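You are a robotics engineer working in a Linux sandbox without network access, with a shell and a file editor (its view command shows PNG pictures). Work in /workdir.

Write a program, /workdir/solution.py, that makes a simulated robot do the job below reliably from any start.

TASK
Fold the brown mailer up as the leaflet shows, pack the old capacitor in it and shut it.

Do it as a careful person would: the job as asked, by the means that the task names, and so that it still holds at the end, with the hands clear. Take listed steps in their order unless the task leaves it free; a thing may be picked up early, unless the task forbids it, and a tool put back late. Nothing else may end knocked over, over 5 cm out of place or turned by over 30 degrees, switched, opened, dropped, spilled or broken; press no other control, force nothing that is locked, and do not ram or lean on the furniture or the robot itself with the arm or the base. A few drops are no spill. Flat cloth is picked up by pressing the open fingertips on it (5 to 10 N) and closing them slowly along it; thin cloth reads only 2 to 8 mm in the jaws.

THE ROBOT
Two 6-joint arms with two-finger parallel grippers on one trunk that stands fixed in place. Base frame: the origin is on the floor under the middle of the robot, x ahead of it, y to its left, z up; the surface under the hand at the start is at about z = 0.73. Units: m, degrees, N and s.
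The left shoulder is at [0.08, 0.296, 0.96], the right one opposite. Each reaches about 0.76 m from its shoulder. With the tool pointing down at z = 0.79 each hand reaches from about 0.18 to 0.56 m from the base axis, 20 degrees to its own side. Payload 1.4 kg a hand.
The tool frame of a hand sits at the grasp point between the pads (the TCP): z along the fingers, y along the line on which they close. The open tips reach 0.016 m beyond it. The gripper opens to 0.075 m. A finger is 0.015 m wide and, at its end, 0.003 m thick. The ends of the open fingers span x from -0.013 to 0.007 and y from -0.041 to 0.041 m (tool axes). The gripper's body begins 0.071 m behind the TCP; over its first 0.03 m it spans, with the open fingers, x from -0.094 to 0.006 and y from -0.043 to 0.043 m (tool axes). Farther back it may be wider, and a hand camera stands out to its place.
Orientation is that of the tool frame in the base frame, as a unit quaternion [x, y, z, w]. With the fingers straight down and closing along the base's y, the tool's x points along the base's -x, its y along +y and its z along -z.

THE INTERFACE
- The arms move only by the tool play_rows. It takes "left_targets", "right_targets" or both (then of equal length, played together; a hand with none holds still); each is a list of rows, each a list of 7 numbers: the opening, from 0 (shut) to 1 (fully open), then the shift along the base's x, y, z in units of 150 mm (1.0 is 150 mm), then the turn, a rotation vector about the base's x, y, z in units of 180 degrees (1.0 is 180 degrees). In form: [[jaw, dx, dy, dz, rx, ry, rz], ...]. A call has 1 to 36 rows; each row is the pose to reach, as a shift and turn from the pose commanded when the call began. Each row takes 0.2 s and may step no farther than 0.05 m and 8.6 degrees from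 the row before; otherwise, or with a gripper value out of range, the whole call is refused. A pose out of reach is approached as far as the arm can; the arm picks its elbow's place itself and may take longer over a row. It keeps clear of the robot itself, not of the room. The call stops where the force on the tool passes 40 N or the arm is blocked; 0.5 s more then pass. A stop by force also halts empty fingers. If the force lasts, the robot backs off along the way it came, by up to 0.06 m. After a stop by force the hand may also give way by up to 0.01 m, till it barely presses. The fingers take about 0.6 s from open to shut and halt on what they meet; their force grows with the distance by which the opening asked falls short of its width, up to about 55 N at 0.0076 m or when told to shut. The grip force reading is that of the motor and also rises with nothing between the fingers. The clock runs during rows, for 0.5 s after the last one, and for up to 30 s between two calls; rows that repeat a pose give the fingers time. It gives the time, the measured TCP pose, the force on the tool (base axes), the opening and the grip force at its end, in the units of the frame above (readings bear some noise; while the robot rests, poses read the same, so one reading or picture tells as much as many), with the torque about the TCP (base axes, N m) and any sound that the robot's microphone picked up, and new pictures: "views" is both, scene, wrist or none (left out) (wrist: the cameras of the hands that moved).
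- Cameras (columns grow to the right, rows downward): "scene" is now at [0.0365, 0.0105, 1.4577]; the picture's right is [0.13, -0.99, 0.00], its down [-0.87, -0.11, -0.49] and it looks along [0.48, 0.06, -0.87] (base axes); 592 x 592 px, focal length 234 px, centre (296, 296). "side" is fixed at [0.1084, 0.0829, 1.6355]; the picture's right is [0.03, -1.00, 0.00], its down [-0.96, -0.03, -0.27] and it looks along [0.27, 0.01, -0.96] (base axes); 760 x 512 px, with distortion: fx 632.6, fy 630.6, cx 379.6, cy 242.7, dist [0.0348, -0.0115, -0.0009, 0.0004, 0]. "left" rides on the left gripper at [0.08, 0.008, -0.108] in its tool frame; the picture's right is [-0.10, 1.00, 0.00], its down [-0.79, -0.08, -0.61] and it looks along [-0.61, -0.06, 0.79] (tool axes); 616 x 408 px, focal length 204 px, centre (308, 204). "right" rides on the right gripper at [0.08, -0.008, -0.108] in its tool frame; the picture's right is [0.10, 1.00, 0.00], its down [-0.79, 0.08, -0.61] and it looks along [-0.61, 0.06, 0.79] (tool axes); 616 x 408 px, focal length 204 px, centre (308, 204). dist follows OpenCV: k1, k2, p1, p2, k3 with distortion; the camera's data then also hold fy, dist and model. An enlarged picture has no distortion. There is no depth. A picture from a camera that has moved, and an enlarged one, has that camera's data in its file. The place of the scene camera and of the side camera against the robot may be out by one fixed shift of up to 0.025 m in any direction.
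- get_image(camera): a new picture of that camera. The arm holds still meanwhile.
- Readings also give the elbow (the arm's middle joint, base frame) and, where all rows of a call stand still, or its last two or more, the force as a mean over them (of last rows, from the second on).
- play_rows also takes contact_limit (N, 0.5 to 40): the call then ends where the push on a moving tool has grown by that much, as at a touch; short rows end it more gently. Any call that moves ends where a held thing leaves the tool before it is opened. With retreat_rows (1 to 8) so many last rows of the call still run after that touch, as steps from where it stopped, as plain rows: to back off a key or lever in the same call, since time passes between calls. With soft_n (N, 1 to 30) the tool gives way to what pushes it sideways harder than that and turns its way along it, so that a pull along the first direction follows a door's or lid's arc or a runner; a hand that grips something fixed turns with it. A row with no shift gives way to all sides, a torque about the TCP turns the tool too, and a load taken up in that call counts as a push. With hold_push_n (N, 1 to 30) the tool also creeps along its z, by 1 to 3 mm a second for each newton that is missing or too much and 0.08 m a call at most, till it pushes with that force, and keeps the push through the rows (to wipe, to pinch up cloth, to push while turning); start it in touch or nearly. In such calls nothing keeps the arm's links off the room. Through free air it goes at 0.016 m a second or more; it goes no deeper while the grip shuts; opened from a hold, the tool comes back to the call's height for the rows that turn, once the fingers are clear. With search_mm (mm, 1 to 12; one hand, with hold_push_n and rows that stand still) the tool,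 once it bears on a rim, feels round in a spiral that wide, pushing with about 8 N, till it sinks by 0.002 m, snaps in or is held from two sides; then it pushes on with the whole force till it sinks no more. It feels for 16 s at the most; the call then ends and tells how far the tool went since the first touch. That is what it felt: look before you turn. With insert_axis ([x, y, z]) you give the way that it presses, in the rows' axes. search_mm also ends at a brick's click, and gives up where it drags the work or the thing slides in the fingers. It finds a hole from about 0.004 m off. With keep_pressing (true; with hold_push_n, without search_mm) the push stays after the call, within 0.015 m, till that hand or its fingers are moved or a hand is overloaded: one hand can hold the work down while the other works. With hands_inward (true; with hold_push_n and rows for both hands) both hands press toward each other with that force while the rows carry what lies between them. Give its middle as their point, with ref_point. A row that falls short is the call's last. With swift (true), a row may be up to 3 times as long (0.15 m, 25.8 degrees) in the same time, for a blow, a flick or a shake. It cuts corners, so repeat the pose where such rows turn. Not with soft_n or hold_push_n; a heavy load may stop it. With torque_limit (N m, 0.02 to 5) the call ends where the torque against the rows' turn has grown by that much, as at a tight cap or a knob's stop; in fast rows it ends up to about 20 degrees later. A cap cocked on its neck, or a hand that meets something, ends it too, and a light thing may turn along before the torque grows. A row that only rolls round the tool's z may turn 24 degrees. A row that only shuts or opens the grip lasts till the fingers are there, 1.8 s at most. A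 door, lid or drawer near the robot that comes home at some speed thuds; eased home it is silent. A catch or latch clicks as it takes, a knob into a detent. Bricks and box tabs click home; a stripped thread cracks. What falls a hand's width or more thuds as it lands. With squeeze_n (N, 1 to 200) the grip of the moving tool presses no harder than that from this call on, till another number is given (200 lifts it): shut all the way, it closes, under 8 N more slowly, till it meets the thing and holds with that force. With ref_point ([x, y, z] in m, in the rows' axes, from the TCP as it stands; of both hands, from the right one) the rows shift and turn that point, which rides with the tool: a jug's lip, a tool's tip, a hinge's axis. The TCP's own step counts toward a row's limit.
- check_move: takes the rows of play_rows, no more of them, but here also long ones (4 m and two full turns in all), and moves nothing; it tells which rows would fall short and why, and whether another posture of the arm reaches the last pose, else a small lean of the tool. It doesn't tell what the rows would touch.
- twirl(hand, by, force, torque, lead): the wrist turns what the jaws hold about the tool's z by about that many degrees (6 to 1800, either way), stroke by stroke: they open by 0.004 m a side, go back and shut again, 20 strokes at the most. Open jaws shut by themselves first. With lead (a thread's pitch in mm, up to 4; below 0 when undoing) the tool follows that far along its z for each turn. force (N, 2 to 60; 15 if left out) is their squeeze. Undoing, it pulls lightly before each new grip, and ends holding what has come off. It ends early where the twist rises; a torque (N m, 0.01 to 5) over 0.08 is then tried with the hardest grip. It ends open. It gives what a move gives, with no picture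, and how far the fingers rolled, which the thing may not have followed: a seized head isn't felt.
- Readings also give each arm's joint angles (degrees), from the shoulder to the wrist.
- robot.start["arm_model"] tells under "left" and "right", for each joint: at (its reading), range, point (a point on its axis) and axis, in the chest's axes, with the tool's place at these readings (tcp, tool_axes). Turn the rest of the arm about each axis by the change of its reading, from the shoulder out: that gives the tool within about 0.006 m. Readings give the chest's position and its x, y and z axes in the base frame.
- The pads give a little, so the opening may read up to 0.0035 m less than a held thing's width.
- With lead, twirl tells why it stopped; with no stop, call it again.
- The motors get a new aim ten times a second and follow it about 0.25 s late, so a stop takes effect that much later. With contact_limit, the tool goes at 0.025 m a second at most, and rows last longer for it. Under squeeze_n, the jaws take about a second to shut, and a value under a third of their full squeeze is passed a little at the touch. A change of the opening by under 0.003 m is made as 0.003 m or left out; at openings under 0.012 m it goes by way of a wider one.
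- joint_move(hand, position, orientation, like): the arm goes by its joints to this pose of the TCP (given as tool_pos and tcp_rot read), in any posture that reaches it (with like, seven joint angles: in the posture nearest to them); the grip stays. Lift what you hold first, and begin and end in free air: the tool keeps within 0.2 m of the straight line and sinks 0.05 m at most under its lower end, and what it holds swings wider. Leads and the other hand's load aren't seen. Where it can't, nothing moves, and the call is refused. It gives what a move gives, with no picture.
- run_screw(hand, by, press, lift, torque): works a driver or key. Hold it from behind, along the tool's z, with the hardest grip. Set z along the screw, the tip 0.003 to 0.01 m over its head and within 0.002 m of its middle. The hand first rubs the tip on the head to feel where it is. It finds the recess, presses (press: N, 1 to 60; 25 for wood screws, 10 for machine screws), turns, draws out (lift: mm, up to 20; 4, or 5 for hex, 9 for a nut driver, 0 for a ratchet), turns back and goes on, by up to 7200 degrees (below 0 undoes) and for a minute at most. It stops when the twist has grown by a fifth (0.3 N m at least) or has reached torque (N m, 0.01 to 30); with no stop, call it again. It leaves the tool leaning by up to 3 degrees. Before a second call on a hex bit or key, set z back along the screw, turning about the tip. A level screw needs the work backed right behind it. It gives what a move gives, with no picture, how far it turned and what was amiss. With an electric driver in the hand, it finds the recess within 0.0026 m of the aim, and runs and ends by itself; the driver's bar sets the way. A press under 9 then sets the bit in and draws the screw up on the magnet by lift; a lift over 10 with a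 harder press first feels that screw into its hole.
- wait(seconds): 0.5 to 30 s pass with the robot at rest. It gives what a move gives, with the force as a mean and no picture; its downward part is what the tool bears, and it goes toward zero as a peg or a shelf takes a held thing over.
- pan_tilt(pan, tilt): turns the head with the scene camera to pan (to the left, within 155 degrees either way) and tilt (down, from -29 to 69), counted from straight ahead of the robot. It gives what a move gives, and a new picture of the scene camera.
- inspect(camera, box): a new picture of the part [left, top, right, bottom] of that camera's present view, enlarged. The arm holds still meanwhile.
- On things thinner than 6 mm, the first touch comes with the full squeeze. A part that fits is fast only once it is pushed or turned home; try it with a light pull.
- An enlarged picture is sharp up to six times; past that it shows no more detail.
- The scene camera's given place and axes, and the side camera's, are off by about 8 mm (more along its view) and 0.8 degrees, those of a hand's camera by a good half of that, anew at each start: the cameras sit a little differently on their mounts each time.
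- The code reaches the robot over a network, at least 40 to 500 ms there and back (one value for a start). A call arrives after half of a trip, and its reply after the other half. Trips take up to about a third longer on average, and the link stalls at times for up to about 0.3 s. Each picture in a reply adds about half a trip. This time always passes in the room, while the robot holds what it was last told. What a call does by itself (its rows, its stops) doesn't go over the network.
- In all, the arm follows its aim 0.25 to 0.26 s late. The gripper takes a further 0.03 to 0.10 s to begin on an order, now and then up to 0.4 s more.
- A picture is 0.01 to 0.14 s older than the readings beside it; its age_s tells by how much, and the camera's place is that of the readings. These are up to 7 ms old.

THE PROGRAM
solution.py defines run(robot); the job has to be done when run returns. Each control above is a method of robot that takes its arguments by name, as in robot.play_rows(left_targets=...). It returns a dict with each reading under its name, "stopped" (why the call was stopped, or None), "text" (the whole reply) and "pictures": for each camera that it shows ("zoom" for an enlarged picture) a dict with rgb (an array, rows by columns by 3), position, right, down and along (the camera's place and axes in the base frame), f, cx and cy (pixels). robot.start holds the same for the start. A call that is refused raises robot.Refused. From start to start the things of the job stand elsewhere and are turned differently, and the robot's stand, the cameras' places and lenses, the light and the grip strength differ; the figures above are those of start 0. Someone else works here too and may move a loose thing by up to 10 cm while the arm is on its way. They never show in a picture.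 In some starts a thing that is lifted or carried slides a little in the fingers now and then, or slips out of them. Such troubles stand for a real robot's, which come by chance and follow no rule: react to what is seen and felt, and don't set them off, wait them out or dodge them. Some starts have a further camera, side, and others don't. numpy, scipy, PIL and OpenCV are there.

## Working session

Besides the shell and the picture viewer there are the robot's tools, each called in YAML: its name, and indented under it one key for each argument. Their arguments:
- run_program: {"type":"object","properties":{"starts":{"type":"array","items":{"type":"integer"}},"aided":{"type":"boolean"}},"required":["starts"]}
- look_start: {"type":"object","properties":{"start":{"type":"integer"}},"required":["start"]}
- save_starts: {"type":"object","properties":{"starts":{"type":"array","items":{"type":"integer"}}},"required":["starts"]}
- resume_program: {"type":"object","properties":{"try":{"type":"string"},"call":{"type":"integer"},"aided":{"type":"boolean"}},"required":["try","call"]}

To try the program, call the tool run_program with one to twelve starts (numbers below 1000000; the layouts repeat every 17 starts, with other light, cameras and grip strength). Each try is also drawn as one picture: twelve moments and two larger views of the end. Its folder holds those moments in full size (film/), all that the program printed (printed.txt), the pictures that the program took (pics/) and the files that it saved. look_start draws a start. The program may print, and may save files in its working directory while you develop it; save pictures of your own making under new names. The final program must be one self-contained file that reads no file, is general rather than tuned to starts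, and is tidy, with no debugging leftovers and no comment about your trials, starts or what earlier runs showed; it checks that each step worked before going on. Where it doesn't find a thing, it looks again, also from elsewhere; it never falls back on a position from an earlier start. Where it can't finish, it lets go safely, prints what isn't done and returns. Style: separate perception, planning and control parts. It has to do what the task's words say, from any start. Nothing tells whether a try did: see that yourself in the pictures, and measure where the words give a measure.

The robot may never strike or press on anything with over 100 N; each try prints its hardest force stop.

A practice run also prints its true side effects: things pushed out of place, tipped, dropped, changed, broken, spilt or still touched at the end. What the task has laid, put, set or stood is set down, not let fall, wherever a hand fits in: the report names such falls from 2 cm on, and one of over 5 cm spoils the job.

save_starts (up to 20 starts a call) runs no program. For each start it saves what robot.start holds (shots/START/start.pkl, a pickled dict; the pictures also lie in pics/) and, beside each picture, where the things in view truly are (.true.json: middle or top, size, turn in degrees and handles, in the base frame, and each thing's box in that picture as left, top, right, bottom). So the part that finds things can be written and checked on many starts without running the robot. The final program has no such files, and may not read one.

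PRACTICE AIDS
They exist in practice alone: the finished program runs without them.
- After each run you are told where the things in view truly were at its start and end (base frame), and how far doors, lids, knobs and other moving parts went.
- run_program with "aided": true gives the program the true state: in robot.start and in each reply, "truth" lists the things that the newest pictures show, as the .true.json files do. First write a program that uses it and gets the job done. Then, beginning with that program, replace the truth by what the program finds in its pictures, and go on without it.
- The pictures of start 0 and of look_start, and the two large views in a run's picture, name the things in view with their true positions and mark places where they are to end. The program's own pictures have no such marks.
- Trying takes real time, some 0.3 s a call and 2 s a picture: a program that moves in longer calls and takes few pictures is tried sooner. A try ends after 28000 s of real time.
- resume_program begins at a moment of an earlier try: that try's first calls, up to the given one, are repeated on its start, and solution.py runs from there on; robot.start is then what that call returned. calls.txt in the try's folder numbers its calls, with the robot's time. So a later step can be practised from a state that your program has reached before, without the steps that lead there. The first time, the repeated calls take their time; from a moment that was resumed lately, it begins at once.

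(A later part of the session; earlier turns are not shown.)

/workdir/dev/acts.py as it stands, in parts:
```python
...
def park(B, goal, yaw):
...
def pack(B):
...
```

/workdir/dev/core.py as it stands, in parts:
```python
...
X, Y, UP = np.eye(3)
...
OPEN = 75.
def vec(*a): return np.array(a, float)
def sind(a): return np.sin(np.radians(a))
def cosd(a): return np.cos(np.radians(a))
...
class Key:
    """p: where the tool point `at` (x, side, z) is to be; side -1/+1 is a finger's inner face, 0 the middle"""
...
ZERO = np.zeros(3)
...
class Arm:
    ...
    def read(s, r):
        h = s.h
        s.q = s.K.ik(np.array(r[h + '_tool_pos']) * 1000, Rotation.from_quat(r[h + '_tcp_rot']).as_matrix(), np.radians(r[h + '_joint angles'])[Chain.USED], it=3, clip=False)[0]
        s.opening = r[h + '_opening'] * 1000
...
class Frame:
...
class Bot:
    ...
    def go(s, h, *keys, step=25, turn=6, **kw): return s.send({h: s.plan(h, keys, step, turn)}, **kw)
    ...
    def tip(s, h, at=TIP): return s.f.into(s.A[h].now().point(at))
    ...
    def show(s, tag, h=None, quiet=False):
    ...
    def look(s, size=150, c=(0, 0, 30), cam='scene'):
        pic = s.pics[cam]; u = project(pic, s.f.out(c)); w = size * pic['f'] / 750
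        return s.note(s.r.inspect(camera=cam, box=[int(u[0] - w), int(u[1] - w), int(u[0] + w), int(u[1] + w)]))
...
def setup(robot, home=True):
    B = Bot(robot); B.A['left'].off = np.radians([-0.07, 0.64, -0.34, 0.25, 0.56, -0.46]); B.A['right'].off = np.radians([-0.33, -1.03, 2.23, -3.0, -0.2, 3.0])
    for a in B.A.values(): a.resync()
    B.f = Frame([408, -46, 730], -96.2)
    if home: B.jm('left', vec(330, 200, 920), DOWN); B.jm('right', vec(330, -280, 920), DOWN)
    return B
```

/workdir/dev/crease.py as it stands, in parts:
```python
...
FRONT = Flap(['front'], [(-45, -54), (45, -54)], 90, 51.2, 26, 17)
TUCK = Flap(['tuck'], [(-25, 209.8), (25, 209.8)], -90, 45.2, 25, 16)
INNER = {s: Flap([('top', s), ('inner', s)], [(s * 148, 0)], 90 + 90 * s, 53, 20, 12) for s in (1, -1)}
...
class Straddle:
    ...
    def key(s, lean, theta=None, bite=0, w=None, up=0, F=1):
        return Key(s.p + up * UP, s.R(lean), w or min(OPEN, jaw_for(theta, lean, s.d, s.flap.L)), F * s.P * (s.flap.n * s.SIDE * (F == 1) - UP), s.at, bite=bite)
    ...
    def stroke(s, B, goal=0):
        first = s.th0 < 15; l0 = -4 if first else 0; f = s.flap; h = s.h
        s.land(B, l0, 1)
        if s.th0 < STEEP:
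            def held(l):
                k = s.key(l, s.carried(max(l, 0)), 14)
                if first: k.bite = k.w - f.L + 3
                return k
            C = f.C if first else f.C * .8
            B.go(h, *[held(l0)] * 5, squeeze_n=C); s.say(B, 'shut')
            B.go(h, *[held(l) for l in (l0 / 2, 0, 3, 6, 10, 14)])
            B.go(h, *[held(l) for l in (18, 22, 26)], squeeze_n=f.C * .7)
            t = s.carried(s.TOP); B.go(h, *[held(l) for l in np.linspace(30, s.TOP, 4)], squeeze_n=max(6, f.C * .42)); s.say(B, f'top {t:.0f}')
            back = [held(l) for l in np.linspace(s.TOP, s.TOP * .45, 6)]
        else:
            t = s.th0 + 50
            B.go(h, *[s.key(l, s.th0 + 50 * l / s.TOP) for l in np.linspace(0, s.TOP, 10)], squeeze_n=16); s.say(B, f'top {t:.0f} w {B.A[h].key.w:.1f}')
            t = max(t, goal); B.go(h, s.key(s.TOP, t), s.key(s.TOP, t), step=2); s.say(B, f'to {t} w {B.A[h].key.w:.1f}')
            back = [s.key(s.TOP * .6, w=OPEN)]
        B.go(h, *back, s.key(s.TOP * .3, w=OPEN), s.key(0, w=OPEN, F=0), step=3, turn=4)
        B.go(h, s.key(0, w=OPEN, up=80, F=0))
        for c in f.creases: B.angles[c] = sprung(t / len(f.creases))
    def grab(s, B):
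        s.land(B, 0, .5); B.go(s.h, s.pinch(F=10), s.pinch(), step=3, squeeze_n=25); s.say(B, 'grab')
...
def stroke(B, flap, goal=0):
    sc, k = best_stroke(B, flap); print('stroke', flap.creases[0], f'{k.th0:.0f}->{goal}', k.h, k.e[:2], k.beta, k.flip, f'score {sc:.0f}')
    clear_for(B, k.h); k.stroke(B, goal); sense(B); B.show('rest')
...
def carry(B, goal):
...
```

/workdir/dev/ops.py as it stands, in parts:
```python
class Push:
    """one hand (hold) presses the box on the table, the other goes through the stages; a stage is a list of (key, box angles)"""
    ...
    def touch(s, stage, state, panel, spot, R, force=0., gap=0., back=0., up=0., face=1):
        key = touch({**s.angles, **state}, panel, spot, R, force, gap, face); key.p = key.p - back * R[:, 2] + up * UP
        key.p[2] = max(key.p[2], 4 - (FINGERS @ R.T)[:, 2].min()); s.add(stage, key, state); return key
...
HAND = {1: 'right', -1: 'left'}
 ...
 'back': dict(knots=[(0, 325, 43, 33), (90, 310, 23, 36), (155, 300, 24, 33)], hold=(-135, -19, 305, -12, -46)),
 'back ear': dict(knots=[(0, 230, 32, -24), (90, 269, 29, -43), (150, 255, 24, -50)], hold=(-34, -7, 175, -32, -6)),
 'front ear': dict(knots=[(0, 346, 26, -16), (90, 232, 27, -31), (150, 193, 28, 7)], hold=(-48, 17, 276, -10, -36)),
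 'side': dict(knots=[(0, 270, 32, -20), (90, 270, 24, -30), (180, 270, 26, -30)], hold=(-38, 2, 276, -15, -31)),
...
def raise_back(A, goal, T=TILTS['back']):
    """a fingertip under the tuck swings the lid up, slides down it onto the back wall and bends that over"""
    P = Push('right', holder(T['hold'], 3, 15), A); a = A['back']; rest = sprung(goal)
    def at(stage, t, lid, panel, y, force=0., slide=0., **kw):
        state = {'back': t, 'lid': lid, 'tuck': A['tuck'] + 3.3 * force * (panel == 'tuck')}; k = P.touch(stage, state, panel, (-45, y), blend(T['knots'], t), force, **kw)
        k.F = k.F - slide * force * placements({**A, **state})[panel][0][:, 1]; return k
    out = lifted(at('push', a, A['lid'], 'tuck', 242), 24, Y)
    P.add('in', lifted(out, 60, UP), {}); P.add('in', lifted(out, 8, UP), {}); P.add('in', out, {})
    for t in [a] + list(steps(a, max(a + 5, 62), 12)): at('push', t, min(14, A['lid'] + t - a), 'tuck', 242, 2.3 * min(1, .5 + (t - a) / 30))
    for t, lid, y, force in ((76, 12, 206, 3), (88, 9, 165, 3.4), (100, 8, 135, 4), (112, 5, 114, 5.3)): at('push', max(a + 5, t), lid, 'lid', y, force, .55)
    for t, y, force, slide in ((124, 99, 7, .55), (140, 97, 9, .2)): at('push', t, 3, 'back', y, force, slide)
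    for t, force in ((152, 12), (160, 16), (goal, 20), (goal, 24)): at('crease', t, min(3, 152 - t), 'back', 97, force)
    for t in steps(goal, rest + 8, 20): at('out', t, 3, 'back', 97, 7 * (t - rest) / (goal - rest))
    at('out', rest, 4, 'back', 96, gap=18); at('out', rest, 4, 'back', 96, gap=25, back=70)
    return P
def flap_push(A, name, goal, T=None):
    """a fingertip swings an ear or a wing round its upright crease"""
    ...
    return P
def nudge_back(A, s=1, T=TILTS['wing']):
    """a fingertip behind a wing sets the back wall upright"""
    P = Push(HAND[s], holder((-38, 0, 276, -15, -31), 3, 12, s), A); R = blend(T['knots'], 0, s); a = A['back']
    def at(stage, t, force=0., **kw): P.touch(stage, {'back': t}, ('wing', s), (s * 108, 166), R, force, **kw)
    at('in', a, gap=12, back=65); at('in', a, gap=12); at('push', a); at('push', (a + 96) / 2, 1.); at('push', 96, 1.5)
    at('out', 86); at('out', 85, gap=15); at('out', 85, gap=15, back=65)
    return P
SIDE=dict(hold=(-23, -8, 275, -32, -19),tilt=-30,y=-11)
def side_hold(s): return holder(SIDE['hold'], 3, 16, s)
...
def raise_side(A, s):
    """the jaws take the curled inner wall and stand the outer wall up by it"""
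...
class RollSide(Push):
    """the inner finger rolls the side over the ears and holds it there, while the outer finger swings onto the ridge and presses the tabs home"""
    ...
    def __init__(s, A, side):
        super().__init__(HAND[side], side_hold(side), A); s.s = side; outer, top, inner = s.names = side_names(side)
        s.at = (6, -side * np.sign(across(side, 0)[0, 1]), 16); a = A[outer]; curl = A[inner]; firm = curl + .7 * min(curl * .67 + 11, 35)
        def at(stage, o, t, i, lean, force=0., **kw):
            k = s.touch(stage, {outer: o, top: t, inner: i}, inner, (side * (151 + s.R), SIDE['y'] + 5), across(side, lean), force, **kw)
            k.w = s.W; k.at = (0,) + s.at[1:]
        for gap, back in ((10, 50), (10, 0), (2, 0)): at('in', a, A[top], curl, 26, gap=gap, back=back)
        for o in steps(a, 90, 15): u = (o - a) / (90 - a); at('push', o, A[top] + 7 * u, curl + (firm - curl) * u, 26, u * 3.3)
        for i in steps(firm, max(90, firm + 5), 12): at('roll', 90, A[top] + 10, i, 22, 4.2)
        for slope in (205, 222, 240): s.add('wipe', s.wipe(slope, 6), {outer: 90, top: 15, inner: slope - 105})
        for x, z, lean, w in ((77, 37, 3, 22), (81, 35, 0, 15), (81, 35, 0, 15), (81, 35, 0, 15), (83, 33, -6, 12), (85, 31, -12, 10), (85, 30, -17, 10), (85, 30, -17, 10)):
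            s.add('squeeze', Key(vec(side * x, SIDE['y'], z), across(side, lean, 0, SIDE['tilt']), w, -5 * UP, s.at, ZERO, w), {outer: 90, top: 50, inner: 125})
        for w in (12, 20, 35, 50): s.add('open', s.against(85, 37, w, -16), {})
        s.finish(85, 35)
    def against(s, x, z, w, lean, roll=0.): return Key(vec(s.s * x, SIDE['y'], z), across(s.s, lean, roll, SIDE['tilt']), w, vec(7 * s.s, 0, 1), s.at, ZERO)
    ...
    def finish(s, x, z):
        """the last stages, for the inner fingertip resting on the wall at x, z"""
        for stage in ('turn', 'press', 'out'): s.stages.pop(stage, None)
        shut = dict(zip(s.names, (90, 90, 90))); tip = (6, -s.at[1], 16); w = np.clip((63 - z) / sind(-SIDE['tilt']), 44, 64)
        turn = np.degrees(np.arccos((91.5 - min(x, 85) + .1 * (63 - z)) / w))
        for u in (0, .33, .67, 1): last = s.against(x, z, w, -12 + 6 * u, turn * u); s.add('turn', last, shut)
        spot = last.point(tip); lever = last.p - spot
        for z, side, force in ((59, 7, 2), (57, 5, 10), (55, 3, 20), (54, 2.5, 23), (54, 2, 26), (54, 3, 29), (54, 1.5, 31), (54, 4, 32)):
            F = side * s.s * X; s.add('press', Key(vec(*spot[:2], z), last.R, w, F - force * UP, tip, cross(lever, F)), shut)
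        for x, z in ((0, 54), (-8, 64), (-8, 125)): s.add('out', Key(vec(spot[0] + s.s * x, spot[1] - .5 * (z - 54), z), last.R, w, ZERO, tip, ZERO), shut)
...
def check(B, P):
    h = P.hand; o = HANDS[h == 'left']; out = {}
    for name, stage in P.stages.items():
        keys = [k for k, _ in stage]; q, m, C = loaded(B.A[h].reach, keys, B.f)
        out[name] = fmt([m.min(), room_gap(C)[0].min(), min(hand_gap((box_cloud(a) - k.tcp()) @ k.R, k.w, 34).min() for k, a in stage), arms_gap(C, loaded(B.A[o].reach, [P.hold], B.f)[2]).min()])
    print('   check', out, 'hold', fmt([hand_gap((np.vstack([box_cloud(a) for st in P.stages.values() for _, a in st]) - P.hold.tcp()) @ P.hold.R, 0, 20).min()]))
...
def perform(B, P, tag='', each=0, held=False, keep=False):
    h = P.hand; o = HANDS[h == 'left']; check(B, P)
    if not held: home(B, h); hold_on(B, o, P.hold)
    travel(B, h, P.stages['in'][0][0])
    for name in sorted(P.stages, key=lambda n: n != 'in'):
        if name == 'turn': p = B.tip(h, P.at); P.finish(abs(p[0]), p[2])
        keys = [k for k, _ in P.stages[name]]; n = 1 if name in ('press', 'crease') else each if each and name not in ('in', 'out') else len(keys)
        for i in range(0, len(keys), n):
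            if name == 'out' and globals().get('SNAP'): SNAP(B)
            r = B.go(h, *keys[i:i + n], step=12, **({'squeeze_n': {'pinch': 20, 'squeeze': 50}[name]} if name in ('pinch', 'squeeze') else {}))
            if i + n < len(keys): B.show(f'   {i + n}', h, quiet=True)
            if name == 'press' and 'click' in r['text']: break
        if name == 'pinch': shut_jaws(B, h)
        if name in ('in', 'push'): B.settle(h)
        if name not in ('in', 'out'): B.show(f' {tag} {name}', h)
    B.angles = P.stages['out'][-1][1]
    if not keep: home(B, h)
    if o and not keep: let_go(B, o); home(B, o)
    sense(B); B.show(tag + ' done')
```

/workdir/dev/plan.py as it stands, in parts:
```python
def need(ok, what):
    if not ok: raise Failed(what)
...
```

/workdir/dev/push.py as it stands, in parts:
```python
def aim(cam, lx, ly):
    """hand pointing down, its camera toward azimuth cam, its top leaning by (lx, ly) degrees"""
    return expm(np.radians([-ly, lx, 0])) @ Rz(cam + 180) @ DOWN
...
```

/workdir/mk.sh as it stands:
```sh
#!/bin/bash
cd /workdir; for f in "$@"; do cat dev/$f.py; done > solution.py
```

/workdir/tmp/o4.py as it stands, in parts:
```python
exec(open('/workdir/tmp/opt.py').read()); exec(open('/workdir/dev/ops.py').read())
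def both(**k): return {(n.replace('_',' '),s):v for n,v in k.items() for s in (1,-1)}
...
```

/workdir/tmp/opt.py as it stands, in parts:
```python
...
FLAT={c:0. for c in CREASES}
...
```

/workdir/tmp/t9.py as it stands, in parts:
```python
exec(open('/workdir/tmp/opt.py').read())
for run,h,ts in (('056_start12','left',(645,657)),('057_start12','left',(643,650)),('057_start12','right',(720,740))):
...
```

```bash
cd /workdir
python3 - <<'P'
s=open('dev/ops.py').read()
s=s.replace("((152, 12), (160, 16), (goal, 20), (goal, 24))","((152, 12), (160, 16), (goal, 20), (goal, 22))")
a=s.index("def nudge_back"); b=s.index("SIDE=dict")
s=s[:a]+'''def nudge(A, wall, s=1):
    """a fingertip sets a wall upright: the front wall itself, the back wall by a wing of the lid"""
    P = Push(HAND[s], side_hold(s), A); a = min(A[wall], 85)
    panel, spot, force, R = (('wing', s), (s * 108, 166), 1.5, aim(90 + s * 177, s * 44, -4)) if wall == 'back' else ('front', (s * 62, -94), 3, aim(90 + s * 250, s * 32, -18))
    def at(stage, t, force=0., **kw): P.touch(stage, {wall: t}, panel, spot, R, force, **kw)
    at('in', a - 8, gap=10, back=65); at('in', a - 8, gap=10); at('push', a); at('push', (a + 96) / 2, force * .7); at('push', 96, force); at('push', 96, force)
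    at('out', 90); at('out', 88, gap=15); at('out', 88, gap=15, back=65)
    return P
'''+s[b:]
s=s.replace("        if name == 'turn': p =","""        if name == 'turn':
            up = 37
            for _ in range(4):
                z = B.tip(h, P.at)[2]
                if z > 33.5: break
                up += 39 - z; B.go(h, P.against(85, up, 50, -16)); B.show('   up', h)
        if name == 'turn': p =""")
s=s.replace("for x, z, lean, w in ((77, 37, 3, 22), (81, 35, 0, 15), (81, 35, 0, 15), (81, 35, 0, 15), (83, 33, -6, 12), (85, 31, -12, 10), (85, 30, -17, 10), (85, 30, -17, 10))","for x, z, lean, w in ((76, 33, 3, 22), (81, 31, 0, 15), (81, 31, 0, 15), (81, 31, 0, 15), (83, 31, -6, 12), (85, 31, -12, 10), (85, 31, -16, 10))")
s=s.replace("(54, 1.5, 31), (54, 4, 32))","(54, 1.5, 30))")
open('dev/ops.py','w').write(s)
s=open('dev/crease.py').read()
s=s.replace("""            back = [s.key(s.TOP * .6, w=OPEN)]
""","""            back = [s.key(s.TOP * .6, w=OPEN)]
            if goal > 150: s.press(B); t = 161; back = []
""")
s=s.replace("        B.go(h, *back, s.key(s.TOP * .3, w=OPEN), s.key(0, w=OPEN, F=0), step=3, turn=4)\n        B.go(h, s.key(0, w=OPEN, up=80, F=0))\n","        if back: B.go(h, *back, s.key(s.TOP * .3, w=OPEN), s.key(0, w=OPEN, F=0), step=3, turn=4); B.go(h, s.key(0, w=OPEN, up=80, F=0))\n")
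s=s.replace("    def grab(s, B):",'''    def on_wall(s, theta, lean, force, w=8., r=43., gap=0.):
        """the outer fingertip on the flap's outside"""
        along = -s.flap.n * cosd(theta) + UP * sind(theta); normal = s.flap.n * sind(theta) + UP * cosd(theta)
        return Key(s.e + 1.5 * UP + r * along - (1.5 + gap) * normal, s.R(lean), w, force * normal, (s.at[0], -s.at[1], 16), ZERO)
    def press(s, B):
        for theta, lean, force, w in ((152, 32, 14, 18), (158, 22, 18, 8), (164, 18, 22, 8), (166, 18, 24, 8)):
            B.go(s.h, s.on_wall(theta, lean, force, w), step=6); B.show(f'   press {force}', s.h)
        B.go(s.h, s.on_wall(145, 18, 6), s.on_wall(120, 5, 3), s.on_wall(100, -10, 1), s.on_wall(90, -10, 0, gap=15), s.on_wall(90, -10, 0, gap=25, r=100), step=8)
    def grab(s, B):''')
open('dev/crease.py','w').write(s)
P
cat > dev/e1.py <<'E'
def run(robot):
    B=setup(robot)
    park(B,vec(330,-370),0)
    for s in (1,-1): stroke(B,INNER[s])
    carry(B,Frame([410,50,730],-150))
    for goal in (140,140,140,155,155):
        if B.angles['front']<86: stroke(B,FRONT,goal)
    stroke(B,TUCK)
    perform(B,raise_back(B.angles,164),'back'); need(B.angles['back']>70,'back')
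    carry(B,Frame([420,0,730],-90)); need(abs(B.f.yaw+90)<8,'carry')
    for s in (-1,1):
        for e in ('back ear','front ear'): perform(B,flap_push(B.angles,(e,s),152),e)
    perform(B,nudge(B.angles,'front'),'nf',keep=True); perform(B,nudge(B.angles,'back'),'nb',0,True,True)
    for s in (1,-1):
        perform(B,raise_side(B.angles,s),'raise',0,s==1,True)
        perform(B,RollSide(B.angles,s),'roll',0,True); need(B.angles['top',s]>80,'side')
    B.look(170); pack(B); B.look(170)
    for s in (1,-1): perform(B,flap_push(B.angles,('wing',s),152),'wing',3)
    B.look(170)
E
cat > tmp/chk.py <<'E'
exec(open('/workdir/tmp/opt.py').read()); exec(open('/workdir/dev/ops.py').read())
def both(**k): return {(n.replace('_',' '),s):v for n,v in k.items() for s in (1,-1)}
B.f=Frame([416,11,730],-89)
A={**FLAT,'front':87,'back':92,'tuck':21,**both(back_ear=-40,front_ear=-40,inner=23)}
for e in ('back ear','front ear'): check(B,flap_push(A,(e,1),152)); check(B,flap_push(A,(e,-1),152))
A={**FLAT,'front':75,'back':75,'tuck':21,**both(back_ear=82,front_ear=86,inner=23)}
check(B,nudge(A,'front')); check(B,nudge(A,'back'))
A.update(front=90,back=90,**{}); A.update(both(outer=90,top=90,inner=90))
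for s in (1,-1): check(B,flap_push(A,('wing',s),152))
E
python3 tmp/chk.py; ./mk.sh core box plan crease push acts ops dbg e1
```

```text
   check {'in': '41,65,6,87', 'push': '33,23,10,54', 'out': '24,24,15,63'} hold 14
   check {'in': '40,65,6,87', 'push': '33,23,10,54', 'out': '21,24,15,63'} hold 14
   check {'in': '30,72,18,99', 'push': '22,61,9,51', 'out': '28,61,10,67'} hold 2
   check {'in': '27,72,18,99', 'push': '23,61,9,51', 'out': '25,61,10,67'} hold 2
   check {'in': '30,61,16,84', 'push': '38,69,11,73', 'out': '34,72,12,75'} hold 2
   check {'in': '2,127,10,183', 'push': '12,139,4,162', 'out': '14,146,6,163'} hold -9
   check {'in': '16,147,10,151', 'push': '26,85,12,52', 'out': '41,97,15,61'} hold 10
   check {'in': '19,147,10,151', 'push': '27,85,12,52', 'out': '37,97,15,61'} hold 10
```

```bash
cd /workdir && ls dev tmp | head -120 && wc -l dev/*.py
```

```text
dev:
acts.py
base.py
box.py
core.py
crease.py
curl0.py
curl1.py
dbg.py
e1.py
e2.py
e3.py
e4.py
e5.py
e6.py
e7.py
e8.py
e9.py
flat.py
kin.py
mot.py
ops.py
plan.py
push.py
setup12.py

tmp:
a.png
b.png
cal.pkl
chk.py
dry.py
geo.py
l1
l2
lead.py
mont.py
o1.py
o2.py
o3.py
o4.py
opt.py
p1.py
p2.py
p3.py
p4.py
t1.py
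t2.py
t3.py
t4.py
t5.py
t6.py
t7.py
t8.py
t9.py
   29 dev/acts.py
   63 dev/base.py
   96 dev/box.py
  210 dev/core.py
  105 dev/crease.py
   27 dev/curl0.py
   28 dev/curl1.py
   23 dev/dbg.py
   19 dev/e1.py
   17 dev/e2.py
   22 dev/e3.py
   19 dev/e4.py
   13 dev/e5.py
   15 dev/e6.py
   29 dev/e7.py
   18 dev/e8.py
   32 dev/e9.py
   52 dev/flat.py
   38 dev/kin.py
  108 dev/mot.py
  153 dev/ops.py
   88 dev/plan.py
   28 dev/push.py
   15 dev/setup12.py
 1247 total
```

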